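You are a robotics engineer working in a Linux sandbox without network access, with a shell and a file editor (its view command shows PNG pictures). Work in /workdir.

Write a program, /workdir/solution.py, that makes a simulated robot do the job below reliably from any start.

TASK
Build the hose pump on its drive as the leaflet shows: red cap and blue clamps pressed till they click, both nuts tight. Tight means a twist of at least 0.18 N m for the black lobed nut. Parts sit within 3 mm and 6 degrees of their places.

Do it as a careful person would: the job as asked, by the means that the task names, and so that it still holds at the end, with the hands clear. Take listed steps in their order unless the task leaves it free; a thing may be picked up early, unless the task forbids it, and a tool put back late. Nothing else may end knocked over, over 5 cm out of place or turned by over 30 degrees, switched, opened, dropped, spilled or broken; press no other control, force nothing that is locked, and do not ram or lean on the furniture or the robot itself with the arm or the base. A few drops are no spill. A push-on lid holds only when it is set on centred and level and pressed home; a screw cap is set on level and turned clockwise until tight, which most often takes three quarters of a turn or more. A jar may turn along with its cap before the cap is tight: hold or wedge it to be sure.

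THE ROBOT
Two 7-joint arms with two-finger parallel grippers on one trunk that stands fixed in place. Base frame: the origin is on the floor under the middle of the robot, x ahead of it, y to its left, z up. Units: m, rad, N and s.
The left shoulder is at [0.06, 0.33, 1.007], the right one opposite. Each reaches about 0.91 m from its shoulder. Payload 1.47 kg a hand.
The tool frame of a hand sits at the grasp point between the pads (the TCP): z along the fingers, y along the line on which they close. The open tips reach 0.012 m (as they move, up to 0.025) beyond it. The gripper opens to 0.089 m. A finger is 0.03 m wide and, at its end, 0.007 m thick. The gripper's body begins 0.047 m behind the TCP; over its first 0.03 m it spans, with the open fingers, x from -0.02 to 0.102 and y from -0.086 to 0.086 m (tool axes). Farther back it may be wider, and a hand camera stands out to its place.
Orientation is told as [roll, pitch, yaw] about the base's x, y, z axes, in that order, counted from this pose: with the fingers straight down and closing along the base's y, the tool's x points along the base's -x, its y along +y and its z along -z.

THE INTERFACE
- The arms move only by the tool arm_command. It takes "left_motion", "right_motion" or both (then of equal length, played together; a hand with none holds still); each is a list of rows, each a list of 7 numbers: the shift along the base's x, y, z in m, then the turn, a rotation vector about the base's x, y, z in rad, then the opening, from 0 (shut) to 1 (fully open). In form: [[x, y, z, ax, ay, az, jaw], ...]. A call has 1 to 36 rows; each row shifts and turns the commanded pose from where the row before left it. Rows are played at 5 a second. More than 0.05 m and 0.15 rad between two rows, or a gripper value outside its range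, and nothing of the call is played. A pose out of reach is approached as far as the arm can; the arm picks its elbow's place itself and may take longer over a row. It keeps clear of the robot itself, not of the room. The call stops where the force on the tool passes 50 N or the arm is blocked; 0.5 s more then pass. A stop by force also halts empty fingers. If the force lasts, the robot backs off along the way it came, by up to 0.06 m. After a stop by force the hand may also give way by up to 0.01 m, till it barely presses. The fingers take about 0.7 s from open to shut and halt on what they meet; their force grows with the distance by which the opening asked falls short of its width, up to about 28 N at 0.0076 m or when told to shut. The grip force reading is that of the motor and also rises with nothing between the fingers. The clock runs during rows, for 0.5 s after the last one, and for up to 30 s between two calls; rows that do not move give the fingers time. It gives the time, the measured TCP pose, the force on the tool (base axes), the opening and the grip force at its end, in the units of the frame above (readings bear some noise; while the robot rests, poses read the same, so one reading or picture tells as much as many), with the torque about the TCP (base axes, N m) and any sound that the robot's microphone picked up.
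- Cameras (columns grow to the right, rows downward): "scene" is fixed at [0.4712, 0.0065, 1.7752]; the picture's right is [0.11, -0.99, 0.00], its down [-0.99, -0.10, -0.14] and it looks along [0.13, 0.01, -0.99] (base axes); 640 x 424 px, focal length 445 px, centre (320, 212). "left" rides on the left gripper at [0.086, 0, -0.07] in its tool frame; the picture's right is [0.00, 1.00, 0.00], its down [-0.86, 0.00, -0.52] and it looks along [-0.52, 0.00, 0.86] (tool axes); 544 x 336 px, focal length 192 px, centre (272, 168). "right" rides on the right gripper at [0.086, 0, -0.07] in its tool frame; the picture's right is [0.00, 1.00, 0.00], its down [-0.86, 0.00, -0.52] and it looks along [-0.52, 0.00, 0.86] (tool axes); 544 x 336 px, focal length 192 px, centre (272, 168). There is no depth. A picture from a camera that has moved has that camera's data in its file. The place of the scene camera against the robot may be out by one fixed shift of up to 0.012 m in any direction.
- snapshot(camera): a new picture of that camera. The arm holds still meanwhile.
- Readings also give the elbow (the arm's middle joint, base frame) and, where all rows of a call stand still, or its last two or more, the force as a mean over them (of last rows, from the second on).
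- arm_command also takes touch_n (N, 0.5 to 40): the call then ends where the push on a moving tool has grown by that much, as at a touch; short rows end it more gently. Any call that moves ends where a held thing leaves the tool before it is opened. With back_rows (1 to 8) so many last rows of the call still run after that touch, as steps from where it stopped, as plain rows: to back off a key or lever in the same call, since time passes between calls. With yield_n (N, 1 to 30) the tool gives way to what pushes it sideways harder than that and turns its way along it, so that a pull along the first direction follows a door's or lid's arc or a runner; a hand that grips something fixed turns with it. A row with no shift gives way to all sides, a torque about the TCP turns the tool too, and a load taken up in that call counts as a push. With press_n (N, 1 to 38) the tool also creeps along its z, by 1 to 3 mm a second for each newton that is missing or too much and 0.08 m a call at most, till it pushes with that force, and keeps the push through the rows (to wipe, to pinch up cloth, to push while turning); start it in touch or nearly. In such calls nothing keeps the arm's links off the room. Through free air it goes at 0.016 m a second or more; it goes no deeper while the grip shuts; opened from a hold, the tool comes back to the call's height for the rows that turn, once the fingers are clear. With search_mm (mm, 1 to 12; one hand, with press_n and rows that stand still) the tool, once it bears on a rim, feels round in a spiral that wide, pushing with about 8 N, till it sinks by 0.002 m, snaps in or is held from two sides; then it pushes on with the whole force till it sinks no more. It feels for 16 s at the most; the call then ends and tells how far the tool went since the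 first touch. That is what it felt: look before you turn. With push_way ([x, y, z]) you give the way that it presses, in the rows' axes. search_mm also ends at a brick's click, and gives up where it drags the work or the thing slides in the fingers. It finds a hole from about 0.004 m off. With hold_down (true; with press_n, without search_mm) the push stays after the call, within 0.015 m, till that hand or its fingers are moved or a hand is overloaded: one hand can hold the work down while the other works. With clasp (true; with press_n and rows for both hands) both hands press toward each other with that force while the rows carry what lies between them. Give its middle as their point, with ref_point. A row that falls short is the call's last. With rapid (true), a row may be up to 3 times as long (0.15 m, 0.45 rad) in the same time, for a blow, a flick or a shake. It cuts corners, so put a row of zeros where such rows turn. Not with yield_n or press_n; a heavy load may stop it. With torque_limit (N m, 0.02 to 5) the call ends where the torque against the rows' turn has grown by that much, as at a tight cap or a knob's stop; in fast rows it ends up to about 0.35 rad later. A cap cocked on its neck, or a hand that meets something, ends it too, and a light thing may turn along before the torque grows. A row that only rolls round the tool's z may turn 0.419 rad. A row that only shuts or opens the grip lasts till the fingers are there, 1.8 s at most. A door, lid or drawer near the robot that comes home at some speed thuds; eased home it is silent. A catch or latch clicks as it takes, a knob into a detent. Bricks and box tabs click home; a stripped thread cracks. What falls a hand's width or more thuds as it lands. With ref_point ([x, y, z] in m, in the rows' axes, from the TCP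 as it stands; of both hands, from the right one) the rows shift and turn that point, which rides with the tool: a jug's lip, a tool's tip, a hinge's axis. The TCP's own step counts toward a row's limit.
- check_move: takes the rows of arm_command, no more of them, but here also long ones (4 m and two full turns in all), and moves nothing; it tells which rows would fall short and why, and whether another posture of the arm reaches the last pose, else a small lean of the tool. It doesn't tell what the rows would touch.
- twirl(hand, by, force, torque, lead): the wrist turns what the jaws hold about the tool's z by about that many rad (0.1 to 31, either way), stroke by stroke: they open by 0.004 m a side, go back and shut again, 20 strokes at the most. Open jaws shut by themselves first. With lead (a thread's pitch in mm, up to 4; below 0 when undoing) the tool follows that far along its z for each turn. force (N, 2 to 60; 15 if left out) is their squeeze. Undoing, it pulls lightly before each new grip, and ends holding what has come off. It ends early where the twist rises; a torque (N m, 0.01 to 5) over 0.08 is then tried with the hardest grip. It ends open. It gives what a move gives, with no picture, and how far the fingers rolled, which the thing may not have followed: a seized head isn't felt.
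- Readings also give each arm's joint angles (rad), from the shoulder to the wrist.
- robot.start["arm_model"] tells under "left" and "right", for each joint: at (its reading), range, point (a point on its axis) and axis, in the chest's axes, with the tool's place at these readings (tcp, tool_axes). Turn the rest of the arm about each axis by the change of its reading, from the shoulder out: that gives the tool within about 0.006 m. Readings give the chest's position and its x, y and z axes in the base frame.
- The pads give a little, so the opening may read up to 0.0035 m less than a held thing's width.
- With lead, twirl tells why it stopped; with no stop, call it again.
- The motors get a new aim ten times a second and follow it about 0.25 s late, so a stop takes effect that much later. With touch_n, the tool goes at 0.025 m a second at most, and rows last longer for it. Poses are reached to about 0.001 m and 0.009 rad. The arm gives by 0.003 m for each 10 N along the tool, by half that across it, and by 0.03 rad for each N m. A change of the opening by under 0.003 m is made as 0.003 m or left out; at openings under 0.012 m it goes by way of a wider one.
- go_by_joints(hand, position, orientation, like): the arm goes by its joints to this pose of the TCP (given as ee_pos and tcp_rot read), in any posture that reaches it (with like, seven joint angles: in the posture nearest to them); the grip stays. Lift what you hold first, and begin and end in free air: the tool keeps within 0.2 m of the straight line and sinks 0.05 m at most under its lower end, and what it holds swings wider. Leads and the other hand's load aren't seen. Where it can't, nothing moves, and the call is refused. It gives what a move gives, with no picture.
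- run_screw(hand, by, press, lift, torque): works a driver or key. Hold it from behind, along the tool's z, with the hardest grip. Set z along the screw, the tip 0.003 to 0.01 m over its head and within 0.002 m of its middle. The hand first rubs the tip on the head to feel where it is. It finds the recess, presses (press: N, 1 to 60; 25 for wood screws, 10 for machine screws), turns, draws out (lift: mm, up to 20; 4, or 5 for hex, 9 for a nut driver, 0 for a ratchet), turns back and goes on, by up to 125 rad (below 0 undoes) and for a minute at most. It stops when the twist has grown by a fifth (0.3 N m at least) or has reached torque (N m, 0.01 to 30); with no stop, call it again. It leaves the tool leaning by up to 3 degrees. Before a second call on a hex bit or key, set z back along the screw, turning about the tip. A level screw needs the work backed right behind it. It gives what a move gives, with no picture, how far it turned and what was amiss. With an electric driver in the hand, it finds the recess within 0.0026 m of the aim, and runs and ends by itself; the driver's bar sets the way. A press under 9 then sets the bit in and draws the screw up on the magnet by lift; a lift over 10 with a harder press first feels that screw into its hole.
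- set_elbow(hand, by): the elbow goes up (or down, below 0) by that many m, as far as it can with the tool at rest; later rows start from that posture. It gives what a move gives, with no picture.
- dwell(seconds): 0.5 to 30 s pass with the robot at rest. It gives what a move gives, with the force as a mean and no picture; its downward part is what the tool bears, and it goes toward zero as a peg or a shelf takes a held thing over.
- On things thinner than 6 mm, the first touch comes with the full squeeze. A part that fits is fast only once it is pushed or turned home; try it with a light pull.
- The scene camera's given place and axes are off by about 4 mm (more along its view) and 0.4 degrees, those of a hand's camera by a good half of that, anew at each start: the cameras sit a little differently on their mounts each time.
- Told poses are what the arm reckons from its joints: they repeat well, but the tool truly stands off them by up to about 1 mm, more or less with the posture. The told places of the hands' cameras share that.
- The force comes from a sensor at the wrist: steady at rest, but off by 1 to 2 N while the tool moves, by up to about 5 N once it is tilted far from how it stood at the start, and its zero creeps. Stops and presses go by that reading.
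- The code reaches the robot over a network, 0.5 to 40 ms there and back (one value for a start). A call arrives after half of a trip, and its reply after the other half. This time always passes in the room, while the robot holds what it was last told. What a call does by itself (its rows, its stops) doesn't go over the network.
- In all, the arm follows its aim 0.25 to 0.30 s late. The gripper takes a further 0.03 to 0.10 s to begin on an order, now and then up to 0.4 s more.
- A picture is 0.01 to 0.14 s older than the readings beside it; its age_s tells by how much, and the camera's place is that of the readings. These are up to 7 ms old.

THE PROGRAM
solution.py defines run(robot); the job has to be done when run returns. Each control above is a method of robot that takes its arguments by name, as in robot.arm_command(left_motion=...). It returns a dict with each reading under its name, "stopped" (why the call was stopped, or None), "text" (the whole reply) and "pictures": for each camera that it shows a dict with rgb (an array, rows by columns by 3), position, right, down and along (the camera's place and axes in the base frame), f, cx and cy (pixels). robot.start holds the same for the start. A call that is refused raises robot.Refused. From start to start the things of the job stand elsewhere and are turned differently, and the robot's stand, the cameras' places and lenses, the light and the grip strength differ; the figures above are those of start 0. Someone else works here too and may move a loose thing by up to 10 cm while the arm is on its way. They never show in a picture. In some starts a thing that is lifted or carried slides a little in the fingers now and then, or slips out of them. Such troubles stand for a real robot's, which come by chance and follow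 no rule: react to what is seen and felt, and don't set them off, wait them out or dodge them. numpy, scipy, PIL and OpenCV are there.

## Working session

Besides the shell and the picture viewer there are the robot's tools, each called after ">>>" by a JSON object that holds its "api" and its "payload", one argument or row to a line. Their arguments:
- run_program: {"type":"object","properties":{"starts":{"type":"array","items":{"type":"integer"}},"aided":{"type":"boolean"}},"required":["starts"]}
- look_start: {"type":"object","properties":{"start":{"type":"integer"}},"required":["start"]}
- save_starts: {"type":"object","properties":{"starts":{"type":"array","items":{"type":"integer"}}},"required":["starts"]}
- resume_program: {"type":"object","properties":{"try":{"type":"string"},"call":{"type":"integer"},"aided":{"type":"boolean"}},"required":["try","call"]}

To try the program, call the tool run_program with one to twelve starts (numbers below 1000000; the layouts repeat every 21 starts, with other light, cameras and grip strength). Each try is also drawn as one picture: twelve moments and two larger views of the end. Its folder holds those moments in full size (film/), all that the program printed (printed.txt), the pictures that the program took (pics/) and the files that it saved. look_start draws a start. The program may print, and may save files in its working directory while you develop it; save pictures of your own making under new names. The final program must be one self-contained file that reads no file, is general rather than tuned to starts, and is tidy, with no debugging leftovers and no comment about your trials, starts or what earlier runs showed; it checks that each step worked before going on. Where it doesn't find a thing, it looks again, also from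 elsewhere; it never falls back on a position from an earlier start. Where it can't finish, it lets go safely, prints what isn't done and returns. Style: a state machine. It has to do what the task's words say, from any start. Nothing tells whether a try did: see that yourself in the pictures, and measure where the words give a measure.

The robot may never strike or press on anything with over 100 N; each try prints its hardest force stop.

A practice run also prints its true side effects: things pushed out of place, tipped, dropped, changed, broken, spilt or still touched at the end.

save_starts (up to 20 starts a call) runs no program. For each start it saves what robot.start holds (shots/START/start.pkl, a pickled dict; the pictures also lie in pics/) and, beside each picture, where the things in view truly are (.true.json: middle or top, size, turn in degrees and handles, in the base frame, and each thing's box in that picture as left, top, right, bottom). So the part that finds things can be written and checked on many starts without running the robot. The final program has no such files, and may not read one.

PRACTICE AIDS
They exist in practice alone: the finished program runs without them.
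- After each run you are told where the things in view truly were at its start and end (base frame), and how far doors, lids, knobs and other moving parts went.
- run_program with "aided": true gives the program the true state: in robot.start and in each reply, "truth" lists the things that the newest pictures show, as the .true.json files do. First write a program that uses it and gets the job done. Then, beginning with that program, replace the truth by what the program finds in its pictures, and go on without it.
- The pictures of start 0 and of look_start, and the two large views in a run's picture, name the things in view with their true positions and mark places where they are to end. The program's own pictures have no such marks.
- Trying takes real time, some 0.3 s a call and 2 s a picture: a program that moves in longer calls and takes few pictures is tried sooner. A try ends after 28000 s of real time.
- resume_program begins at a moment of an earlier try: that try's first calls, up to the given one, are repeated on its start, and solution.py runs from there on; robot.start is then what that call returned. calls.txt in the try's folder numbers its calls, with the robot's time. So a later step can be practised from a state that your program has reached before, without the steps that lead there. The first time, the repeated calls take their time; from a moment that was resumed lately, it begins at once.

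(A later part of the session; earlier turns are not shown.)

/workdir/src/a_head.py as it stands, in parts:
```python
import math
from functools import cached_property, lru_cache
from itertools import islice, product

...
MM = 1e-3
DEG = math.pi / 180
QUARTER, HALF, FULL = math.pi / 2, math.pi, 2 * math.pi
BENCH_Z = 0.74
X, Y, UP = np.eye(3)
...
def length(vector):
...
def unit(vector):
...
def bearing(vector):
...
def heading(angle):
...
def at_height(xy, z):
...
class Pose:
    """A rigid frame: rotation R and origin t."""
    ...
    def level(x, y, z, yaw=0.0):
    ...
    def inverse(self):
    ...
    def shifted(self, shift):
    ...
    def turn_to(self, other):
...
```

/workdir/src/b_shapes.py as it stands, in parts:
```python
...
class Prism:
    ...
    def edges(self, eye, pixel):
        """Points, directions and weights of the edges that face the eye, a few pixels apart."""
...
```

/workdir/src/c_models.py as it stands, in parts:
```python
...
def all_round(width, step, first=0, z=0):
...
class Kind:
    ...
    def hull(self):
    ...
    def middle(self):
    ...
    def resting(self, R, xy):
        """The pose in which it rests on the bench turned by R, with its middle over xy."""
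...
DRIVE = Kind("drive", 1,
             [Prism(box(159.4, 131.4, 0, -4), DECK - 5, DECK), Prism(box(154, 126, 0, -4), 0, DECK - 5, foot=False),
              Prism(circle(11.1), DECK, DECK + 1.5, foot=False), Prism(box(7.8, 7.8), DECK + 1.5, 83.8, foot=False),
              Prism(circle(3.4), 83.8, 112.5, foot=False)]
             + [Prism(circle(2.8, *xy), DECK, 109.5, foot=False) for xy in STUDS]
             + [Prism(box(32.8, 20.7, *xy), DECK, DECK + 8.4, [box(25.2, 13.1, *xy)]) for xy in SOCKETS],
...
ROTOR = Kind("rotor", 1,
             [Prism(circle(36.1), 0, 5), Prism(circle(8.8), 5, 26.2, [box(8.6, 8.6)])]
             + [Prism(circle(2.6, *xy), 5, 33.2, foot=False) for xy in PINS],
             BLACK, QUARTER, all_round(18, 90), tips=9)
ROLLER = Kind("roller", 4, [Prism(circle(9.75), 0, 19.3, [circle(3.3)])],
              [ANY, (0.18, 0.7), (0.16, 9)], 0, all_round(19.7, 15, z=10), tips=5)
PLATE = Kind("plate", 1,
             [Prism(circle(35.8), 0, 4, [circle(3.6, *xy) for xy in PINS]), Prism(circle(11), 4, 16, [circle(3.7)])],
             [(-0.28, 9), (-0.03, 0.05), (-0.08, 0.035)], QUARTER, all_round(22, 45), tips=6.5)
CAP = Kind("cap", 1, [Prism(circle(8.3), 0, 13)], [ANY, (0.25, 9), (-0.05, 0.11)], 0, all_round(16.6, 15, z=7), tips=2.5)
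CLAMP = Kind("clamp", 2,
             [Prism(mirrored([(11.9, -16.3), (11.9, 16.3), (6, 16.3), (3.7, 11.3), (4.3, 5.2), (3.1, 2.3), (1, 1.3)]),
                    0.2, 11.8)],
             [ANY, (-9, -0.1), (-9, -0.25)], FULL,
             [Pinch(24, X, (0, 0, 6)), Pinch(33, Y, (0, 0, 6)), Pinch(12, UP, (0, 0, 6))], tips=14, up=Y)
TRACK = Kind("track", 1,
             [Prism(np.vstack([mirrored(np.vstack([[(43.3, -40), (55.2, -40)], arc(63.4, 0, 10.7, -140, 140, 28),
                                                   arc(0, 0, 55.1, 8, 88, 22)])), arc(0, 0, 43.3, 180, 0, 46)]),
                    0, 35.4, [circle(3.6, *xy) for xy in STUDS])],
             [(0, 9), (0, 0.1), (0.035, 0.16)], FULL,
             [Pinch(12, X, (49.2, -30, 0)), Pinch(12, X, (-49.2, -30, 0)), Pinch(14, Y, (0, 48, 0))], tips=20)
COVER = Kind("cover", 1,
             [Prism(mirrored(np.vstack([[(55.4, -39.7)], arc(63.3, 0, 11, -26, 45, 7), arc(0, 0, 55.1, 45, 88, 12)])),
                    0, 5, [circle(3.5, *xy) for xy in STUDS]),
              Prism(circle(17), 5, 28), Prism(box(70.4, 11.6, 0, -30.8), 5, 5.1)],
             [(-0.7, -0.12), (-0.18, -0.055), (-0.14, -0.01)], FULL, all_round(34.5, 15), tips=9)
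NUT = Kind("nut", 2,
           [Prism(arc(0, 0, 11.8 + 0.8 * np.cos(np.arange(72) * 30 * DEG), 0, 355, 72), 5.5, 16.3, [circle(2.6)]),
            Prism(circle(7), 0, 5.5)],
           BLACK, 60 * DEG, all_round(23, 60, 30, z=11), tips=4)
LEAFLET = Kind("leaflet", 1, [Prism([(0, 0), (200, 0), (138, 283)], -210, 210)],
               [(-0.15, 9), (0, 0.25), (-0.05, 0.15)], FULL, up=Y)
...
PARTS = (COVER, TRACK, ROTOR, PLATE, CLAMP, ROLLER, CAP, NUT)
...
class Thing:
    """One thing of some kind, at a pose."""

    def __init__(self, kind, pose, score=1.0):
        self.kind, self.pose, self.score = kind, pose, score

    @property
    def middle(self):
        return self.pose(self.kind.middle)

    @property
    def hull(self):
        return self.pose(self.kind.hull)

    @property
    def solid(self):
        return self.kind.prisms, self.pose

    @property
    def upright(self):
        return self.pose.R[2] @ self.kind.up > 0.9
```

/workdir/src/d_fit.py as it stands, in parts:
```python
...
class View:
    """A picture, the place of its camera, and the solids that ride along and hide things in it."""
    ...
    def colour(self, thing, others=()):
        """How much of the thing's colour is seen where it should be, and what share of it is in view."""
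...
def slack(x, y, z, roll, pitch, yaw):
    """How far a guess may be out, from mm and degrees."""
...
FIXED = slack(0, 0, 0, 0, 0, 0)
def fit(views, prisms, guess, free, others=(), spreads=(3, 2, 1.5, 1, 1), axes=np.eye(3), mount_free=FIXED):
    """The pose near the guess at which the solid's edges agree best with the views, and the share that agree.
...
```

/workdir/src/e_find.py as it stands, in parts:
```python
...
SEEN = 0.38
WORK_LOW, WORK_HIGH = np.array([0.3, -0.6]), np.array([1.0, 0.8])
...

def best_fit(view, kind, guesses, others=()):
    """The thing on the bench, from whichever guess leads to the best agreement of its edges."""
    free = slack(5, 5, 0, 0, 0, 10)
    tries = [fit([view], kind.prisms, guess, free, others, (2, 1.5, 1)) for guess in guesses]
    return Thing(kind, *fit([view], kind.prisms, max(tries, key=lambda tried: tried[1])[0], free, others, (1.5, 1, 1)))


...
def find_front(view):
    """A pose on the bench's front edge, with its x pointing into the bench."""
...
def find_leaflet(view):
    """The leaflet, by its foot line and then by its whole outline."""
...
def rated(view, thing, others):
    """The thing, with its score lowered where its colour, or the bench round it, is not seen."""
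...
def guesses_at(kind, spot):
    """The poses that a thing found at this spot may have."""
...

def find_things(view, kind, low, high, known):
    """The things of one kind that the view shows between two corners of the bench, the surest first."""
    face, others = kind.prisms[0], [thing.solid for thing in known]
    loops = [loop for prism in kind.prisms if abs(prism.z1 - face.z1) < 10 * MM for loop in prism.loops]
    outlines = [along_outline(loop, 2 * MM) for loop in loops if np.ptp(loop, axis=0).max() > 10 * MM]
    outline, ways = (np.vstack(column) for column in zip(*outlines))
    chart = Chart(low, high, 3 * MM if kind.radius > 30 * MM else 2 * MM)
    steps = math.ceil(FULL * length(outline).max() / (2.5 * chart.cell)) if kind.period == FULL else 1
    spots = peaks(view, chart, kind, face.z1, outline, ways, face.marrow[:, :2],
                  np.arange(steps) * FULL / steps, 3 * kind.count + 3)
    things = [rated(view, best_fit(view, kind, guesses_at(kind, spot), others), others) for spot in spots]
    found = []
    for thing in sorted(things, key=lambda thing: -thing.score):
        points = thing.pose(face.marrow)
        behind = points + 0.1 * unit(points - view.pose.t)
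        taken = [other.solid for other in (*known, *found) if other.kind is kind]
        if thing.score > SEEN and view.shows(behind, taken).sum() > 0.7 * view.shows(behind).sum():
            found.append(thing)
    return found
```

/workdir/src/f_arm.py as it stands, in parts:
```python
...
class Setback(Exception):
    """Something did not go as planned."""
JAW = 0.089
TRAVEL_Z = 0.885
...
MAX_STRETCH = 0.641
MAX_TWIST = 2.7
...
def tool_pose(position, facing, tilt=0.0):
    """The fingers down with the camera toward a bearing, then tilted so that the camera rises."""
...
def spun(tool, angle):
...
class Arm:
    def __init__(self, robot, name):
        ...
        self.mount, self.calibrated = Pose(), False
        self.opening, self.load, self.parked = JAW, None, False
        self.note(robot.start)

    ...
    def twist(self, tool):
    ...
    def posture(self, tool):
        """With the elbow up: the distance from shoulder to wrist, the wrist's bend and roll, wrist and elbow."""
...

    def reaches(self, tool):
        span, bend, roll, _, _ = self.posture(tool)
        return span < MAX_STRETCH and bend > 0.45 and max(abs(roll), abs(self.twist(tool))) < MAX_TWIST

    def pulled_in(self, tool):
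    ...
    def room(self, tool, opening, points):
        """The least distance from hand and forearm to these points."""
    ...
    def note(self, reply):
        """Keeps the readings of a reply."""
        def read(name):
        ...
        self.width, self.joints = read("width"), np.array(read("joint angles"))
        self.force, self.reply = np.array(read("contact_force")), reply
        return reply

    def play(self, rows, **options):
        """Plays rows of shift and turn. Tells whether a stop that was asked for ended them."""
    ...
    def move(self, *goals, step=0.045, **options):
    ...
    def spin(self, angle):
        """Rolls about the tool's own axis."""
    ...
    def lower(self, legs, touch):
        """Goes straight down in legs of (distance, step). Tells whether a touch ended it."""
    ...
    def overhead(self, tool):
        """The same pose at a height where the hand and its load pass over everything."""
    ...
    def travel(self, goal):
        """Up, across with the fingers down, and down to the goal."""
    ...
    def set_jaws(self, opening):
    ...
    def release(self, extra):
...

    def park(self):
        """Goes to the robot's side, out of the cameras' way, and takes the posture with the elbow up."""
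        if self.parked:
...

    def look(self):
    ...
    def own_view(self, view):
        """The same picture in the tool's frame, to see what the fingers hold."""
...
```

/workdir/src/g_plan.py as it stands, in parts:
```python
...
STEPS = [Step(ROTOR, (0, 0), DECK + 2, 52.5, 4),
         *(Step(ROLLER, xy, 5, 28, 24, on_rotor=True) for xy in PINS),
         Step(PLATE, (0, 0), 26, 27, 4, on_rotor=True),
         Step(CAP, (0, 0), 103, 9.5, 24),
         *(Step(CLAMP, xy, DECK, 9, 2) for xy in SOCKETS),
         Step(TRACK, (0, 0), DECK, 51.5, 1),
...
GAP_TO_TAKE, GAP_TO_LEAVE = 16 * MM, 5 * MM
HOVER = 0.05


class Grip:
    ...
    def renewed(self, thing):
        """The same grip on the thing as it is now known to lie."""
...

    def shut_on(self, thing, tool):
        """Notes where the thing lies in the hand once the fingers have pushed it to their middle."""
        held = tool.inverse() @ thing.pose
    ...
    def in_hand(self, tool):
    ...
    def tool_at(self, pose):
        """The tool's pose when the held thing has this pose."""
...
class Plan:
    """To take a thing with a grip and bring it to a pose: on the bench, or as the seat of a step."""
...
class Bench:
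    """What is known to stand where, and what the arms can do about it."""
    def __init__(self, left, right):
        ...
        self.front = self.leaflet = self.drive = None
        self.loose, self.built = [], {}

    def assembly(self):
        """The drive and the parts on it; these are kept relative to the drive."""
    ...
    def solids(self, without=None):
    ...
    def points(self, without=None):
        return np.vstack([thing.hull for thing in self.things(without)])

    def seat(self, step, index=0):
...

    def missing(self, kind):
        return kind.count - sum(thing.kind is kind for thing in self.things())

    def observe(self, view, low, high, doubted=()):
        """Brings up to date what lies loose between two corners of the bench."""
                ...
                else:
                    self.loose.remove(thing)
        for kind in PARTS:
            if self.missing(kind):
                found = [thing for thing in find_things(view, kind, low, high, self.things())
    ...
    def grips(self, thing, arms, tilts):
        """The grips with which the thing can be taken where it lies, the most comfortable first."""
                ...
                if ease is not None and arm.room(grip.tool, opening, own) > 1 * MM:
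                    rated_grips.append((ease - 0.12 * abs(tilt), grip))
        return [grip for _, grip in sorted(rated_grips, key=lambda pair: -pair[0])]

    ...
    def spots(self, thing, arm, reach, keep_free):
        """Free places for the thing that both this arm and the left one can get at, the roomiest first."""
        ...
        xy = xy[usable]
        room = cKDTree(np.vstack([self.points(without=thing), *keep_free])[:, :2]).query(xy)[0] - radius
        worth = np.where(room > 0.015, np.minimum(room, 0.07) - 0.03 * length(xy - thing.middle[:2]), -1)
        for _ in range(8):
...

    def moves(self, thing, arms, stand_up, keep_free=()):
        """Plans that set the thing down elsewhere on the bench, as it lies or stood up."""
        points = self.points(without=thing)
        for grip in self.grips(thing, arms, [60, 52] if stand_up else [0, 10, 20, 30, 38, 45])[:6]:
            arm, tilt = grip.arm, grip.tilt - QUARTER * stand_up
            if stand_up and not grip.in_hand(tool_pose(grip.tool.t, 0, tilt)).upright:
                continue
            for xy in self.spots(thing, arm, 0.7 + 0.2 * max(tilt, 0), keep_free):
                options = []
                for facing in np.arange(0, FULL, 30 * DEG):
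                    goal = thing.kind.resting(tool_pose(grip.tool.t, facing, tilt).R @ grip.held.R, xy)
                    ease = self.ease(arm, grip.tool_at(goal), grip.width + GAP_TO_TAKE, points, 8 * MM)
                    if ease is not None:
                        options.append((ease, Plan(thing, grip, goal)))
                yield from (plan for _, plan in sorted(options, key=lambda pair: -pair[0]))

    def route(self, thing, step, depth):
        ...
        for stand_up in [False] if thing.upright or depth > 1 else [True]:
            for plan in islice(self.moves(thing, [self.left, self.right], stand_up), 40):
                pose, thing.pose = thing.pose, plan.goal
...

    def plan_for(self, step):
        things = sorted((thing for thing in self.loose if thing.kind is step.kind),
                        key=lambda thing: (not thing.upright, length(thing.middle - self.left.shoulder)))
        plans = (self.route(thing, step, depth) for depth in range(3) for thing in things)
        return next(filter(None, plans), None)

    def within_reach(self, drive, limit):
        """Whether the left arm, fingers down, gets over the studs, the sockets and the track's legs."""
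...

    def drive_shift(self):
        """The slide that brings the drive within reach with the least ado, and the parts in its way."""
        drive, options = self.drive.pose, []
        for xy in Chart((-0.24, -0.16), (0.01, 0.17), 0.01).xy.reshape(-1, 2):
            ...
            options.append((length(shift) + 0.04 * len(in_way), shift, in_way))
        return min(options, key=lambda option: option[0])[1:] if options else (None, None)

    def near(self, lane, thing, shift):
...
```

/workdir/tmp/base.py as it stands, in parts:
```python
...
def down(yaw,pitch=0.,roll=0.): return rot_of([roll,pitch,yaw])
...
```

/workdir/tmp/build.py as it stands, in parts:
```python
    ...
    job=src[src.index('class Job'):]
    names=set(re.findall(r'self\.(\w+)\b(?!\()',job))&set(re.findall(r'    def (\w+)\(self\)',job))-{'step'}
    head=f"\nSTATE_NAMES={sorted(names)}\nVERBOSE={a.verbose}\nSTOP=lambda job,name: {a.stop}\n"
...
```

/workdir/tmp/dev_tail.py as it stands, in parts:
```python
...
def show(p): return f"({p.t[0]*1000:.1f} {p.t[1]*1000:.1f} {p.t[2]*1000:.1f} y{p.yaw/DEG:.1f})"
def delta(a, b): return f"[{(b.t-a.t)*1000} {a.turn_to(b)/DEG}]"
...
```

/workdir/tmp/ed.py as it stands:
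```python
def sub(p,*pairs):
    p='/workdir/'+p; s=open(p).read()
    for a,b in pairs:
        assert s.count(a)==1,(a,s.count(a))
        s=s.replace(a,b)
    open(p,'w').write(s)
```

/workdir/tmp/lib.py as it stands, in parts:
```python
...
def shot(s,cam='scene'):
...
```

View /workdir/runs/019_start13/film.png

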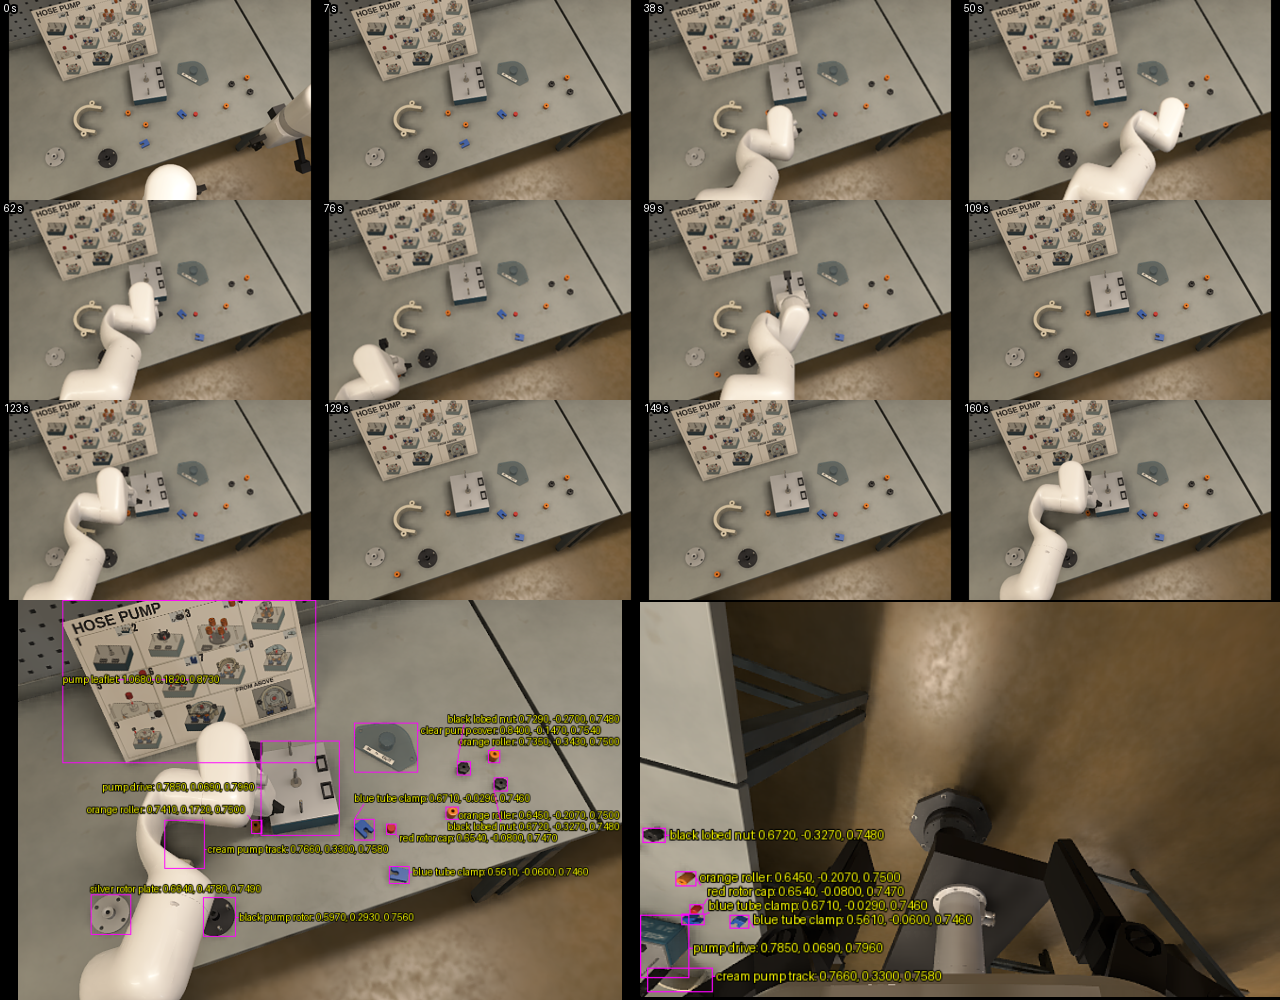

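```bash
cd /workdir; cp -r src old/src1; cat > src/h_job.py <<'EOF'
# ---------------------------------------------------------------- the job, as a state machine

HAND_MOUNT_FREE = slack(3, 3, 3, 0.4, 0.4, 0.4)
SCENE_MOUNT_FREE = slack(8, 8, 3, 0.1, 0.1, 0.3)
LOOKOUTS = [("left", -30), ("left", 0), ("right", 20), ("right", -5)]
MAX_TRIES = 30
STROKE = 0.05
SEATED = 2.5 * MM
PITCH = 1.5 * MM


class Job:
    """Each state is a method that returns the next state."""

    def __init__(self, robot):
        self.robot = robot
        self.left, self.right = Arm(robot, "left"), Arm(robot, "right")
        self.bench = Bench(self.left, self.right)
        self.scene, self.scene_mount = None, Pose()
        self.plan, self.unfound, self.tries = None, 0, 0

    def run(self, state=None):
        state = state or self.survey
        while state:
            try:
                state = state()
            except (Setback, self.robot.Refused) as setback:
                print(f"Setback: {setback}.")
                self.tries += 1
                state = self.recover if self.tries < MAX_TRIES else self.give_up

    @property
    def step(self):
        return next((step for step in STEPS if step not in self.bench.built), None)

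    @property
    def seat(self):
        return self.bench.seat(self.step, self.plan.seat)

    def take_turn(self, arm):
        (self.right if arm is self.left else self.left).park()
        return arm

    # measuring

    def look_round(self, arm, hover, opening, quarters):
        """Pictures from a pose, with the hand rolled by quarter turns and last unrolled."""
        points = self.bench.points()

        def free(pose, angle):
            return (abs(arm.twist(pose) - angle) < MAX_TWIST
                    and all(arm.room(spun(pose, angle * k / 4), opening, points) > 6 * MM for k in range(1, 5)))

        for rise in np.arange(0, 0.1, 0.02):
            pose = arm.pulled_in(hover.shifted(UP * rise))
            angles = sorted((angle for angle in (-QUARTER, QUARTER, -HALF, HALF) if free(pose, angle)),
                            key=lambda angle: (abs(angle), abs(arm.twist(pose) - angle)))[:quarters]
            if angles:
                break
        angles = sorted(angles, key=abs)[::-1] + [0.0]
        arm.opening = opening
        if pose.lean > 3.1:
            arm.travel(spun(pose, angles[0]))
        else:
            arm.travel(pose)
            arm.spin(angles[0])
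        views = [arm.look()]
        for before, angle in zip(angles, angles[1:]):
            arm.spin(angle - before)
            views.append(arm.look())
        return views

    def refine(self, arm, views, thing, lean=0.0):
        """Fits a thing to several views. The first time, that also shows how the camera sits on this hand."""
        others, guess = self.bench.solids(without=thing), thing.kind.resting(thing.pose.R, thing.middle[:2])
        mount_free = FIXED if arm.calibrated or len(views) < 3 else HAND_MOUNT_FREE
        spreads = (2, 1.5, 1, 1, 1) if arm.calibrated else (6, 4, 3, 2, 1.5, 1, 1, 1)
        thing.pose, thing.score = fit(views, thing.kind.prisms, guess, slack(4, 4, 2, lean, lean, 4), others, spreads,
                                      mount_free=mount_free)
        if mount_free is not FIXED and thing.score > SEEN:
            arm.mount, arm.calibrated = views[0].mount, True
        return thing.score > 0.3

    def locate_drive(self, views):
        """Measures the drive, and the rotor on it, from the left hand."""
        bench = self.bench
        if not (any(bench.follow_drive(view, 0.25) for view in views[::-1])
                and self.refine(self.left, views, bench.drive, lean=0.05)):
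            raise Setback("the drive is not where it was")
        if self.step and self.step.on_rotor:
            rotor = bench.drive.pose @ bench.built[STEPS[0]]
            others = [thing.solid for thing in bench.assembly() if thing.kind is not ROTOR]
            rotor, _ = fit(views, ROTOR.prisms, rotor, slack(0.5, 0.5, 0.3, 0, 0, 4), others)
            bench.built[STEPS[0]] = bench.drive.pose.inverse() @ rotor

    def check_hold(self, views):
        """Measures how the part lies in the fingers."""
        grip = self.plan.grip
        views = [grip.arm.own_view(view) for view in views]
        free = slack(1, 1, 1, 0.5, 1, 2) if grip.kind.radius > 0.03 else slack(1, 1, 0, 0, 0, 0)
        grip.held, _ = fit(views, grip.kind.prisms, grip.held, free)

    def height(self):
        """How far the held part is over its seat."""
        return self.left.pose.t[2] - self.plan.grip.tool_at(self.seat).t[2]

    def seen_seated(self):
        """Whether a picture from between the open fingers shows the part in its seat."""
        view, seat = self.left.look(), self.seat
        pose, support = fit([view], self.step.kind.prisms, seat, slack(0.7, 0.7, 4, 0.5, 0.5, 3), self.bench.solids(),
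                            (4, 3, 2, 1.5, 1, 1))
        return support > 0.3 and length(pose.t - seat.t) < SEATED

    # states: finding things

    def survey(self):
        """Clears the scene camera's view and looks for what the parts stand among."""
        bench = self.bench
        self.left.park()
        self.right.park()
        picture = self.robot.snapshot(camera="scene")["pictures"]["scene"]
        axes = Rotation.from_matrix(np.array([picture["right"], picture["down"], picture["along"]]).T).as_matrix()
        self.scene = View(picture, Pose(axes, picture["position"]), self.scene_mount)
        bench.find_setting(self.scene)
        if bench.follow_drive(self.scene, 1.0):
            return self.measure_drive
        self.scene = None
        return self.search

    def measure_drive(self):
        arm = self.take_turn(self.left)
        over = at_height(self.bench.drive.pose.t[:2], TRAVEL_Z + 0.03)
        hover = tool_pose(over, bearing(over - arm.shoulder))
        self.locate_drive(self.look_round(arm, hover, JAW, 1 if arm.calibrated else 3))
        return self.take_stock if self.scene else self.choose

    def take_stock(self):
        """Corrects the scene camera's place by the measured drive, and finds the parts in its picture."""
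        bench, view, self.scene = self.bench, self.scene, None
        _, support = fit([view], *bench.drive.solid, FIXED, bench.solids(without=bench.drive), (6, 4, 3, 2, 1.5, 1),
                         mount_free=SCENE_MOUNT_FREE)
        if support > SEEN:
            self.scene_mount = view.mount
        view.mount = self.scene_mount
        bench.find_setting(view)
        bench.observe(view, WORK_LOW, WORK_HIGH, bench.doubted)
        return self.search

    def search(self):
        """Looks for whatever is missing with the hands' cameras, from several places."""
        bench = self.bench
        for name, azimuth in LOOKOUTS:
            if bench.drive and not bench.missing(*PARTS):
                break
            arm = self.take_turn(getattr(self, name))
            spot = at_height((arm.shoulder + 0.6 * heading(azimuth * DEG))[:2], 0.96)
            for view in self.look_round(arm, tool_pose(spot, azimuth * DEG), JAW, 3):
                bench.follow_drive(view, 1.0)
                bench.observe(view, spot[:2] - 0.3, spot[:2] + 0.3)
        self.unfound = bench.missing(*PARTS)
        if self.unfound:
            bench.doubted.clear()
        return self.choose

    # states: deciding

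    def choose(self):
        bench = self.bench
        self.tries += 1
        if self.tries > MAX_TRIES:
            return self.give_up
        if self.step is None:
            return self.finish
        if bench.drive is None or bench.front is None:
            raise Setback("the drive or the bench's edge is not to be seen")
        if not self.left.calibrated:
            return self.measure_drive
        if bench.missing(*PARTS) > self.unfound:
            return self.survey
        self.plan = bench.plan_for(self.step)
        if self.plan is None:
            raise Setback(f"no way is found to fetch the {self.step.kind.name}")
        return self.approach

    # states: taking and leaving

    def approach(self):
        """Looks at the thing from over it, and checks that the planned grip still fits."""
        plan, bench = self.plan, self.bench
        thing, grip, arm = plan.thing, plan.grip, self.take_turn(plan.grip.arm)
        opening, expected = grip.width + GAP_TO_TAKE, thing.middle
        views = self.look_round(arm, grip.tool.shifted(UP * HOVER), opening, 1 if arm.calibrated else 2)
        if thing is bench.drive:
            self.locate_drive(views)
        else:
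            bench.observe(views[-1], expected[:2] - 0.14, expected[:2] + 0.14)
            if thing in bench.loose and not self.refine(arm, views, thing):
                bench.loose.remove(thing)
            if thing not in bench.loose:
                bench.doubted.append(expected)
                return self.choose
        if length(thing.middle - expected) > 0.015:
            return self.choose
        plan.grip = grip = grip.renewed(thing)
        if not arm.reaches(grip.tool, strain=1) or arm.room(grip.tool, opening, bench.points(without=thing)) < 2 * MM:
            thing.failed.append(grip)
            return self.choose
        return self.grasp

    def grasp(self):
        thing, grip, arm = self.plan.thing, self.plan.grip, self.plan.grip.arm
        thing.failed.append(grip)
        arm.move(arm.pulled_in(grip.tool.shifted(UP * HOVER)), grip.tool.shifted(UP * (HOVER - 0.01)), step=0.02)
        if arm.lower([(arm.pose.t[2] - grip.tool.t[2], 4 * MM)], touch=6):
            raise Setback(f"the fingers met something at the {thing.kind.name}")
        arm.set_jaws(0)
        if abs(arm.width - grip.width) > 3 * MM:
            arm.release(GAP_TO_TAKE)
            raise Setback(f"the fingers missed the {thing.kind.name}")
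        thing.failed.clear()
        grip.shut_on(thing, arm.pose)
        if thing is self.bench.drive:
            return self.drag
        arm.load = grip
        self.bench.loose.remove(thing)
        arm.move(arm.pose.shifted(UP * 0.03), step=0.015)
        return self.set_down if self.plan.seat is None else self.align

    def drag(self):
        """Slides the drive by its shaft, no farther in one stroke than the shaft stays between the pads."""
        arm, drive = self.left, self.bench.drive
        shift = at_height((self.plan.goal.t - drive.pose.t)[:2], 0.0)
        stroke = unit(shift) * min(length(shift) + 0.012, STROKE)
        try:
            arm.move(arm.pose.shifted(stroke), step=5 * MM)
        finally:
            arm.release(GAP_TO_TAKE)
        drive.pose = drive.pose.shifted(0.7 * stroke)
        arm.move(arm.pose.shifted(UP * 0.06), step=0.02)
        return self.measure_drive

    def set_down(self):
        bench, plan = self.bench, self.plan
        thing, grip, arm, goal = plan.thing, plan.grip, plan.grip.arm, plan.goal
        arm.travel(grip.tool_at(goal).shifted(UP * 0.04))
        view = arm.look()
        self.check_hold([view])
        arm.move(grip.tool_at(goal).shifted(UP * 0.038), step=0.01)
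        arm.lower([(arm.pose.t[2] - grip.tool_at(goal).t[2] - 8 * MM, 4 * MM), (12 * MM, 1 * MM)], touch=3)
        if arm.pose.t[2] - grip.tool_at(goal).t[2] > 9 * MM:
            bench.doubted.append(goal.t)
            raise Setback(f"something lies where the {thing.kind.name} was to go")
        thing.pose = thing.kind.resting(goal.R, grip.in_hand(arm.pose).middle[:2])
        bench.loose.append(thing)
        arm.release(GAP_TO_TAKE)
        arm.move(arm.pose.shifted(UP * HOVER), step=0.02)
        return self.choose

    # states: building

    def align(self):
        """Brings the part over its seat, measuring both on the way down."""
        bench, arm, grip, step = self.bench, self.left, self.plan.grip, self.step
        top = max(thing.hull[:, 2].max() for thing in bench.assembly())
        rise = top + 8 * MM - Thing(step.kind, self.seat).hull[:, 2].min()
        views = self.look_round(arm, grip.tool_at(self.seat).shifted(UP * rise), 0, 1)
        self.locate_drive(views)
        self.check_hold(views)
        if not arm.reaches(grip.tool_at(self.seat), strain=1):
            raise Setback(f"the seat of the {step.kind.name} is out of reach")
        for _ in range(2):
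            over = grip.tool_at(self.seat).shifted(UP * (step.entry + 5 * MM))
            arm.move(Pose(over.R, at_height(over.t[:2], arm.pose.t[2])), over, step=0.015)
            views.append(arm.look())
            self.locate_drive(views)
            self.check_hold(views[-1:])
        arm.move(grip.tool_at(self.seat).shifted(UP * (step.entry + 4 * MM)))
        return self.insert

    def insert(self):
        """Lowers the part till it touches; where that is too early, feels round for the way in."""
        arm, step = self.left, self.step
        arm.clicked = False
        arm.lower([(self.height() - step.entry + 4 * MM, 1 * MM), (step.entry - 7 * MM, 3 * MM), (6 * MM, 1 * MM)], touch=5)
        if step.kind is NUT:
            return self.tighten if self.height() < step.entry - 0.7 * MM else self.withdraw
        if self.height() > SEATED:
            arm.play([np.zeros(6)] * 5, press_n=12, search_mm=3)
        if self.height() > SEATED:
            arm.lower([(self.height() + 2 * MM, 2 * MM)], touch=8)
        if self.height() > 2 * SEATED:
            return self.withdraw
        arm.release(GAP_TO_LEAVE)
        if step.kind in (CAP, CLAMP):
            return self.press
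        if self.seen_seated():
            return self.leave
        arm.take_again(self.plan.grip)
        return self.withdraw

    def withdraw(self):
        """Lifts a part that did not go in; it is set down and taken anew."""
        self.left.move(self.left.pose.shifted(UP * (self.step.entry + 0.015 - self.height())), step=0.008)
        raise Setback(f"the {self.step.kind.name} did not go into its seat")

    def press(self):
        """Presses on the part with the shut fingertips, harder each time, till it clicks."""
        arm, part = self.left, Thing(self.step.kind, self.seat)
        over = Pose(self.plan.grip.tool_at(self.seat).R, at_height(part.middle[:2], part.hull[:, 2].max() + 0.035))
        for force in (22, 32, 38, 38):
            if arm.clicked:
                break
            arm.move(Pose(over.R, at_height(arm.pose.t[:2], over.t[2])), step=0.01)
            arm.move(over, step=0.01)
            arm.set_jaws(0)
            if arm.lower([(0.014, 1.5 * MM)], touch=3):
                arm.play([np.zeros(6)] * 15, press_n=force, yield_n=4)
        if not arm.clicked:
            raise Setback(f"the {part.kind.name} did not click")
        return self.leave

    def tighten(self):
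        """Runs the nut down its stud till the twist rises; asks for less twist if the pads slip on it."""
        arm, torques = self.left, [0.26, 0.23, 0.2]
        arm.load = None
        while torques:
            to_go = max(self.height(), 0) / PITCH * FULL
            reply = arm.note(self.robot.twirl(hand="left", by=min(to_go + 6, 31), force=15, torque=torques[0],
                                              lead=PITCH / MM))
            arm.opening = arm.width
            if reply["stopped"] and self.seen_seated():
                return self.leave
            if reply["stopped"] or self.height() < -1 * MM:
                del torques[0]
        raise Setback("the nut did not get tight")

    def leave(self):
        bench, arm = self.bench, self.left
        bench.built[self.step] = bench.drive.pose.inverse() @ self.seat
        self.tries = 0
        arm.move(arm.pose.shifted(UP * 0.06), step=0.015)
        return self.choose

    # states: troubles and the end

    def recover(self):
        """Gets the hands clear, sets down what they hold, and looks at everything again."""
        for arm in (self.left, self.right):
            if not arm.parked:
                arm.move(arm.overhead(arm.pose), step=0.02)
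            if arm.load:
                self.plan = next(self.bench.placings(self.plan.thing, arm.load, False), None)
                if self.plan is None:
                    raise Setback("there is no room to set the part down")
                return self.set_down
        return self.survey

    def give_up(self):
        with suppress(Setback, self.robot.Refused):
            if self.recover() == self.set_down:
                self.set_down()
        with suppress(Setback, self.robot.Refused):
            self.finish()
        print("Not done:", ", ".join(step.kind.name for step in STEPS if step not in self.bench.built))

    def finish(self):
        self.left.park()
        self.right.park()


def run(robot):
    Job(robot).run()
EOF
cat > tmp/e1.py <<'EOF'
exec(open('/workdir/tmp/ed.py').read())
sub('src/a_head.py',("import math\n","import math\nfrom contextlib import suppress\n"))
sub('src/c_models.py',("all_round(23, 60, 30, z=11)","all_round(26, 15, z=11)"),
 ("        self.kind, self.pose, self.score = kind, pose, score\n","        self.kind, self.pose, self.score = kind, pose, score\n        self.failed = []\n"),
 ('"""One thing of some kind, at a pose."""','"""One thing of some kind at a pose, how well it was seen, and the grips that failed on it there."""'))
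sub('src/e_find.py',
 ('''def best_fit(view, kind, guesses, others=()):
    """The thing on the bench, from whichever guess leads to the best agreement of its edges."""
    free = slack(5, 5, 0, 0, 0, 10)
    tries = [fit([view], kind.prisms, guess, free, others, (2, 1.5, 1)) for guess in guesses]
    return Thing(kind, *fit([view], kind.prisms, max(tries, key=lambda tried: tried[1])[0], free, others, (1.5, 1, 1)))
''','''def best_fit(view, kind, guesses, hiders=lambda pose: ()):
    """The thing on the bench, from whichever guess leads to the best agreement of its edges."""
    free = slack(5, 5, 0, 0, 0, 10)
    tries = [fit([view], kind.prisms, guess, free, hiders(guess), (2, 1.5, 1)) for guess in guesses]
    best = max(tries, key=lambda tried: tried[1])[0]
    return Thing(kind, *fit([view], kind.prisms, best, free, hiders(best), (1.5, 1, 1)))
'''),
 ('''def find_things(view, kind, low, high, known):
    """The things of one kind that the view shows between two corners of the bench, the surest first."""
    face, others = kind.prisms[0], [thing.solid for thing in known]
''','''def find_things(view, kind, low, high, known, riders=()):
    """The things of one kind that the view shows between two corners of the bench, the surest first.

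    riders: solids that stand on such a thing, in its own frame.
    """
    def hiders(pose):
        return [thing.solid for thing in known] + [(prisms, pose @ place) for prisms, place in riders]

    face = kind.prisms[0]
'''),
 ('''    things = [rated(view, best_fit(view, kind, guesses_at(kind, spot), others), others) for spot in spots]
''','''    things = [best_fit(view, kind, guesses_at(kind, spot), hiders) for spot in spots]
    things = [rated(view, thing, hiders(thing.pose)) for thing in things]
'''))
sub('src/f_arm.py',
 ("        self.opening, self.load, self.parked = JAW, None, False\n","        self.opening, self.load, self.parked, self.clicked = JAW, None, False, False\n"),
 ('''    def reaches(self, tool):
        span, bend, roll, _, _ = self.posture(tool)
        return span < MAX_STRETCH and bend > 0.45 and max(abs(roll), abs(self.twist(tool))) < MAX_TWIST
''','''    def reaches(self, tool, strain=0):
        """Whether the arm gets there; with a strain of 1 it may use up the margin that plans leave."""
        span, bend, roll, _, _ = self.posture(tool)
        return (span < MAX_STRETCH + strain * 4 * MM and bend > 0.45 - strain * 0.05
                and max(abs(roll), abs(self.twist(tool))) < MAX_TWIST + strain * 0.08)
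'''),
 ('''        self.force, self.reply = np.array(read("contact_force")), reply
''','''        self.clicked |= any(sound in str(reply.get("heard")) for sound in ("snap", "click"))
'''),
 ('''    def park(self):
''','''    def take_again(self, grip):
        self.load = grip
        self.set_jaws(0)

    def park(self):
'''))
sub('src/g_plan.py',
 ("        self.loose, self.built = [], {}\n","        self.loose, self.built, self.doubted = [], {}, []\n"),
 ('''        return np.vstack([thing.hull for thing in self.things(without)])
''','''        return np.vstack([np.zeros((0, 3))] + [thing.hull for thing in self.things(without)])
'''),
 ('''    def missing(self, kind):
        return kind.count - sum(thing.kind is kind for thing in self.things())
''','''    def missing(self, *kinds):
        return sum(kind.count for kind in kinds) - sum(thing.kind in kinds for thing in self.things())

    def find_setting(self, view):
        self.front, self.leaflet = find_front(view) or self.front, find_leaflet(view) or self.leaflet

    def follow_drive(self, view, distance):
        """Whether the view shows the drive, where it was or up to some distance from there."""
        low, high = WORK_LOW, WORK_HIGH
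        if self.drive:
            pose, support = fit([view], *self.drive.solid, slack(10, 10, 1, 0, 0, 4), self.solids(without=self.drive),
                                (10, 6, 4, 3, 2, 1.5, 1))
            if support > 0.4:
                self.drive.pose = Pose.level(*pose.t[:2], BENCH_Z, pose.yaw)
                return True
            low, high = np.maximum(low, pose.t[:2] - distance), np.minimum(high, pose.t[:2] + distance)
        found = find_things(view, DRIVE, low, high, [self.leaflet] if self.leaflet else [],
                            [(step.kind.prisms, pose) for step, pose in self.built.items()])
        if found:
            self.drive = self.drive or found[0]
            self.drive.pose = found[0].pose
        return bool(found)
'''),
 ('''                else:
                    self.loose.remove(thing)
''','''                elif view.colour(thing, others)[0] < 0.5 or thing.kind is PLATE:
                    self.loose.remove(thing)
'''),
 ('''                    rated_grips.append((ease - 0.12 * abs(tilt), grip))
''','''                    rated_grips.append((ease - 0.12 * abs(tilt) - 20 * sum(map(grip.resembles, thing.failed)), grip))
'''),
 ('''    def shut_on(self, thing, tool):
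''','''    def resembles(self, other):
        return other.arm is self.arm and length(self.tool.turn_to(other.tool)) < 8 * DEG

    def shut_on(self, thing, tool):
'''),
 ('''        room = cKDTree(np.vstack([self.points(without=thing), *keep_free])[:, :2]).query(xy)[0] - radius
''','''        room = cKDTree(np.vstack([self.points(without=thing), *self.doubted, *keep_free])[:, :2]).query(xy)[0] - radius
'''),
 ('''    def moves(self, thing, arms, stand_up, keep_free=()):
        """Plans that set the thing down elsewhere on the bench, as it lies or stood up."""
        points = self.points(without=thing)
        for grip in self.grips(thing, arms, [60, 52] if stand_up else [0, 10, 20, 30, 38, 45])[:6]:
            arm, tilt = grip.arm, grip.tilt - QUARTER * stand_up
            if stand_up and not grip.in_hand(tool_pose(grip.tool.t, 0, tilt)).upright:
                continue
            for xy in self.spots(thing, arm, 0.7 + 0.2 * max(tilt, 0), keep_free):
                options = []
                for facing in np.arange(0, FULL, 30 * DEG):
                    goal = thing.kind.resting(tool_pose(grip.tool.t, facing, tilt).R @ grip.held.R, xy)
                    ease = self.ease(arm, grip.tool_at(goal), grip.width + GAP_TO_TAKE, points, 8 * MM)
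                    if ease is not None:
                        options.append((ease, Plan(thing, grip, goal)))
                yield from (plan for _, plan in sorted(options, key=lambda pair: -pair[0]))
''','''    def placings(self, thing, grip, stand_up, keep_free=()):
        """Plans that set the thing down with this grip, as it lay or stood up."""
        points, arm, tilt = self.points(without=thing), grip.arm, grip.tilt - QUARTER * stand_up
        if stand_up and not grip.in_hand(tool_pose(grip.tool.t, 0, tilt)).upright:
            return
        for xy in self.spots(thing, arm, 0.7 + 0.2 * max(tilt, 0), keep_free):
            options = []
            for facing in np.arange(0, FULL, 30 * DEG):
                goal = thing.kind.resting(tool_pose(grip.tool.t, facing, tilt).R @ grip.held.R, xy)
                ease = self.ease(arm, grip.tool_at(goal), grip.width + GAP_TO_TAKE, points, 8 * MM)
                if ease is not None:
                    options.append((ease, Plan(thing, grip, goal)))
            yield from (plan for _, plan in sorted(options, key=lambda pair: -pair[0]))

    def moves(self, thing, stand_up=False, keep_free=()):
        """Plans that take the thing to another place on the bench."""
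        for grip in self.grips(thing, [self.left, self.right], [60, 52] if stand_up else TILTS)[:6]:
            yield from self.placings(thing, grip, stand_up, keep_free)
'''),
 ("self.moves(thing, [self.left, self.right], stand_up)","self.moves(thing, stand_up)"),
 ('''    def plan_for(self, step):
        things =''','''    def plan_for(self, step):
        """What to do next for this step."""
        if not self.within_reach(self.drive.pose, 0.69):
            return self.sliding()
        things ='''),
 ('''    def drive_shift(self):
        """The slide that brings the drive within reach with the least ado, and the parts in its way."""
''','''    def sliding(self):
        """A plan that slides the drive within reach with the least ado, or first clears its way."""
'''),
 ('''        return min(options, key=lambda option: option[0])[1:] if options else (None, None)
''','''        grips = self.grips(self.drive, [self.left], TILTS)
        for _, shift, in_way in sorted(options, key=lambda option: option[0])[:40]:
            if grips and not in_way:
                return Plan(self.drive, grips[0], drive.shifted(shift))
            lane = [self.drive.hull + shift * share for share in (0.33, 0.67, 1)]
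            plans = [next(self.moves(thing, keep_free=lane), None) for thing in in_way]
            if plans and all(plans):
                return plans[0]
        return None
'''),
 ("HOVER = 0.05\n","HOVER = 0.05\nTILTS = [0, 10, 20, 30, 38, 45]\n"))
EOF
python tmp/e1.py
cat > tmp/t5.py <<'EOF'
exec(open('/workdir/tmp/lib.py').read())
def bench_of(s):
    st,v,T=shot(s)
    class R: start=st
    B=Bench(Arm(R,'left'),Arm(R,'right'))
    a,b,c,d=pickle.load(open(f'/workdir/shots/{s}/leaf.pkl','rb'))
    B.leaflet=Thing(LEAFLET,Pose(a,b)); B.front=Pose(c,d); B.drive=[t for t in T if t.kind is DRIVE][0]; B.loose=[t for t in T if t.kind is not DRIVE]
    return B
def simulate(B):
    t0=time.time(); out=[]; worst=0
    for step in STEPS:
        o=step.kind.name
        for it in range(24):
            t1=time.time(); p=B.plan_for(step); worst=max(worst,time.time()-t1)
            if p is None:
                o+=':FAIL'; B.built[step]=B.drive.pose.inverse()@B.seat(step); break
            if p.seat is not None:
                B.loose.remove(p.thing); B.built[step]=B.drive.pose.inverse()@p.goal; break
            if p.thing is B.drive:
                sh=p.goal.t-B.drive.pose.t; sh=unit(sh)*min(length(sh)+.012,STROKE)*.7
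                o+=f':drag{(sh[:2]*1000).round().astype(int)}t{p.grip.tilt/DEG:.0f}'; B.drive.pose=B.drive.pose.shifted(sh); continue
            o+=f':{"" if p.thing.kind is step.kind else p.thing.kind.name+"-"}{p.grip.arm.name[0].upper()}{p.grip.tilt/DEG:.0f}'; p.thing.pose=p.goal
        else: o+=':LOOP'
        if ':' in o: out.append(o)
    return f"{round(time.time()-t0)} {round(worst,1)} "+' '.join(out)
if __name__=='__main__':
  for s in map(int,sys.argv[1:]): print(s,simulate(bench_of(s)),flush=True)
EOF
python tmp/t5.py 0 1 2 3 4 5 6 7 8 9 10 11 12 13 14 15 16 17 18 19
```

```text
0 2 0.2 rotor:drag[-22  11]t0 roller:R10 roller:R0 clamp:R60 clamp:R0:R60 track:L0 cover:R30 nut:R0
1 2 0.3 rotor:drag[-28  19]t0 roller:R0 roller:L20 roller:R0 roller:R10 cap:R0 clamp:R0:R60 clamp:R0:R60 cover:R38 nut:R0 nut:R0
2 1 0.2 rotor:drag[-19  29]t0:drag[-19  28]t0 clamp:R60 clamp:L0:L60 cover:R38 nut:R0
3 1 0.2 rotor:FAIL roller:L10 roller:R0 clamp:R60 clamp:R60 cover:R10 nut:R0
4 2 0.3 rotor:drag[-29  10]t0 roller:L20 roller:R0 cap:R20 clamp:L60 clamp:L60 cover:R20 nut:R45
5 2 0.4 rotor:nut-R10:drag[-20  20]t0 roller:R0 roller:R10 cap:R0 clamp:R60 clamp:R60 cover:R20 nut:R0
6 2 0.3 rotor:nut-L10:drag[-35   0]t10:drag[-22  11]t0 roller:L10 clamp:L10:L60 clamp:R30:L60 track:L38 cover:R0
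7 2 0.2 rotor:L0:drag[-35   0]t0:drag[-28  19]t0 roller:R30 roller:R0 clamp:R60 clamp:R0:R60 cover:R0 nut:R0 nut:R20
8 2 0.3 rotor:drag[-28  19]t0 roller:R38 roller:R0 cap:R30 clamp:L0:R60 clamp:L20:R60
9 2 0.2 rotor:drag[-21  28]t0 roller:L30 cap:R10 clamp:L0:R60 clamp:R0:R60 cover:R0 nut:R0
10 1 0.2 roller:R0 clamp:L0:R60 clamp:L0:L60 cover:R0
11 2 0.2 rotor:drag[-33  11]t0:drag[-29   0]t0 cap:R0 clamp:L0:L60 clamp:R0:R60 track:L0 nut:R0 nut:R0
12 1 0.2 rotor:clamp-R0:clamp-L0:drag[-35   0]t0:drag[-34   7]t0 clamp:L60 clamp:R60 cover:R20 nut:R0
13 3 0.4 rotor:roller-L0:roller-L0:clamp-L0:drag[-34  10]t38:drag[-34   8]t30:drag[-33  13]t20:drag[-34  10]t10:drag[-31  16]t0:drag[-28  19]t0 roller:R0 roller:R0 cap:R0 clamp:L60 clamp:L60 cover:R30 nut:R0 nut:R0
14 1 0.2 roller:R10 clamp:L0:L60 clamp:R0:L60 track:L45 cover:R38
15 2 0.5 roller:R0 roller:FAIL clamp:L0:L60 clamp:L0:R60 cover:L30 nut:R45
16 2 0.3 rotor:roller-R0:drag[-35   0]t10:drag[-35   0]t0:drag[-35   0]t0 roller:R0 cap:R0 clamp:L60 clamp:R0:R60 cover:R20 nut:R0
17 1 0.2 rotor:drag[-18  30]t0 cap:L30 clamp:L60 clamp:R0:L60 cover:R10 nut:R0
18 2 0.2 rotor:L0:drag[-28  19]t0 roller:R0 roller:R0 cap:L30 clamp:R10:R60 clamp:R0:R60 cover:R20 nut:R0
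19 2 0.2 rotor:drag[-35   0]t0:drag[-29   0]t0 roller:R0 cap:R30 clamp:R0:R60 clamp:R0:R60 cover:R0 nut:R0
```

```bash
cd /workdir; cat > tmp/e2.py <<'EOF'
exec(open('/workdir/tmp/ed.py').read())
sub('src/h_job.py',
 ('''        if not arm.clicked:
            raise Setback(f"the {part.kind.name} did not click")
        return self.leave
''','''        return self.leave if arm.clicked else self.give_up
'''),
 ('''        raise Setback("the nut did not get tight")
''','''        return self.give_up
'''),
 ("self.plan, self.unfound, self.tries = None, 0, 0","self.plan, self.surveyed, self.unfound, self.tries = None, False, 0, 0"),
 ("        self.unfound = bench.missing(*PARTS)\n","        self.surveyed, self.unfound = True, bench.missing(*PARTS)\n"),
 ('''        if bench.missing(*PARTS) > self.unfound:
''','''        if not self.surveyed or bench.missing(*PARTS) > self.unfound:
'''),
 ('''        for arm in (self.left, self.right):
            if not arm.parked:
''','''        self.surveyed = False
        for arm in (self.left, self.right):
            if not arm.parked:
'''))
sub('tmp/build.py',("-{'step'}","-{'step','seat'}"))
EOF
python tmp/e2.py
cat > tmp/x1.py <<'EOF'
TK={'pump drive':DRIVE,'cream pump track':TRACK,'black pump rotor':ROTOR,'orange roller':ROLLER,'silver rotor plate':PLATE,'clear pump cover':COVER,'red rotor cap':CAP,'blue tube clamp':CLAMP,'black lobed nut':NUT}
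def true_of(rob,thing):
    c=[t for t in (rob.truth or []) if TK.get(t['name']) is thing.kind]
    h=thing.hull; m=(h.min(0)+h.max(0))/2
    if not c: return None,None
    t=min(c,key=lambda t:length(np.array(t['centre'])-m)); return np.array(t['centre'])-m,t
def tstr(rob,thing,R=np.eye(3)):
    d,t=true_of(rob,thing)
    return '' if d is None else f"TRUE{np.round(d@R*1000,1)} tilt {t['tilt']}"
_ld=Job.locate_drive
def ld(self,views):
    b=self.bench; p=b.drive.pose; _ld(self,views); d=b.drive
    if length(p.t-d.pose.t)>1*MM or d.score<0.6: print('      drive',show(d.pose),f'{d.score:.2f} moved',delta(p,d.pose),tstr(self.robot,d))
Job.locate_drive=ld
_rf=Job.refine
def rf(self,arm,views,thing,lean=0.0):
    c=arm.calibrated; p=thing.pose; r=_rf(self,arm,views,thing,lean)
    if thing.kind is not DRIVE: print('      refine',show(thing.pose),f'{thing.score:.2f}',tstr(self.robot,thing))
    if arm.calibrated and not c: print('      mount',delta(Pose(),arm.mount))
    return r
Job.refine=rf
_ch=Job.check_hold
def ch(self,views):
    g=self.plan.grip; h=g.held
    v=g.arm.own_view(views[-1])
    p,s=fit([v],g.kind.prisms,h,slack(3,1,4,1,5,3),(),(4,3,2,1.5,1,1))
    before=tstr(self.robot,g.in_hand(g.arm.pose),g.arm.pose.R)
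    _ch(self,views)
    print('      hold',(g.held.t-h.t)*1000,'free',delta(h,p)+f'{s:.2f}',before)
Job.check_hold=ch
_ss=Job.seen_seated
def ss(self):
    view, seat = self.left.look(), self.seat
    pose, support = fit([view], self.step.kind.prisms, seat, slack(0.7, 0.7, 4, 0.5, 0.5, 3), self.bench.solids(), (4, 3, 2, 1.5, 1, 1))
    print('      seated',delta(seat,pose),f'{support:.2f} height {self.height()*1000:.1f}',tstr(self.robot,Thing(self.step.kind,seat)))
    return support > 0.3 and length(pose.t - seat.t) < SEATED
Job.seen_seated=ss
_pl=Arm.play
def pl(self,rows,**o):
    r=_pl(self,rows,**o); j=self.robot.job
    if o and j.dev_state=='insert': print('      off seat',delta(j.plan.grip.tool_at(j.seat),self.pose))
    return r
Arm.play=pl
_ob=Bench.observe
def ob(self,view,low,high,doubted=()):
    was={t:t.pose for t in self.loose}; _ob(self,view,low,high,doubted)
    out=[f'lost {t.kind.name}{show(p)}' for t,p in was.items() if t not in self.loose]+[f'new {t.kind.name}{show(t.pose)}{t.score:.2f}' for t in self.loose if t not in was and was]+[f'moved {t.kind.name}{delta(was[t],t.pose)}' for t in self.loose if t in was and length(was[t].t-t.pose.t)>8*MM]
    if out or self.missing(*PARTS): print('      observe',*out,'missing',[k.name for k in PARTS if self.missing(k)])
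Bench.observe=ob
EOF
python tmp/build.py --extra tmp/x1.py
```

```text
1605 lines
```

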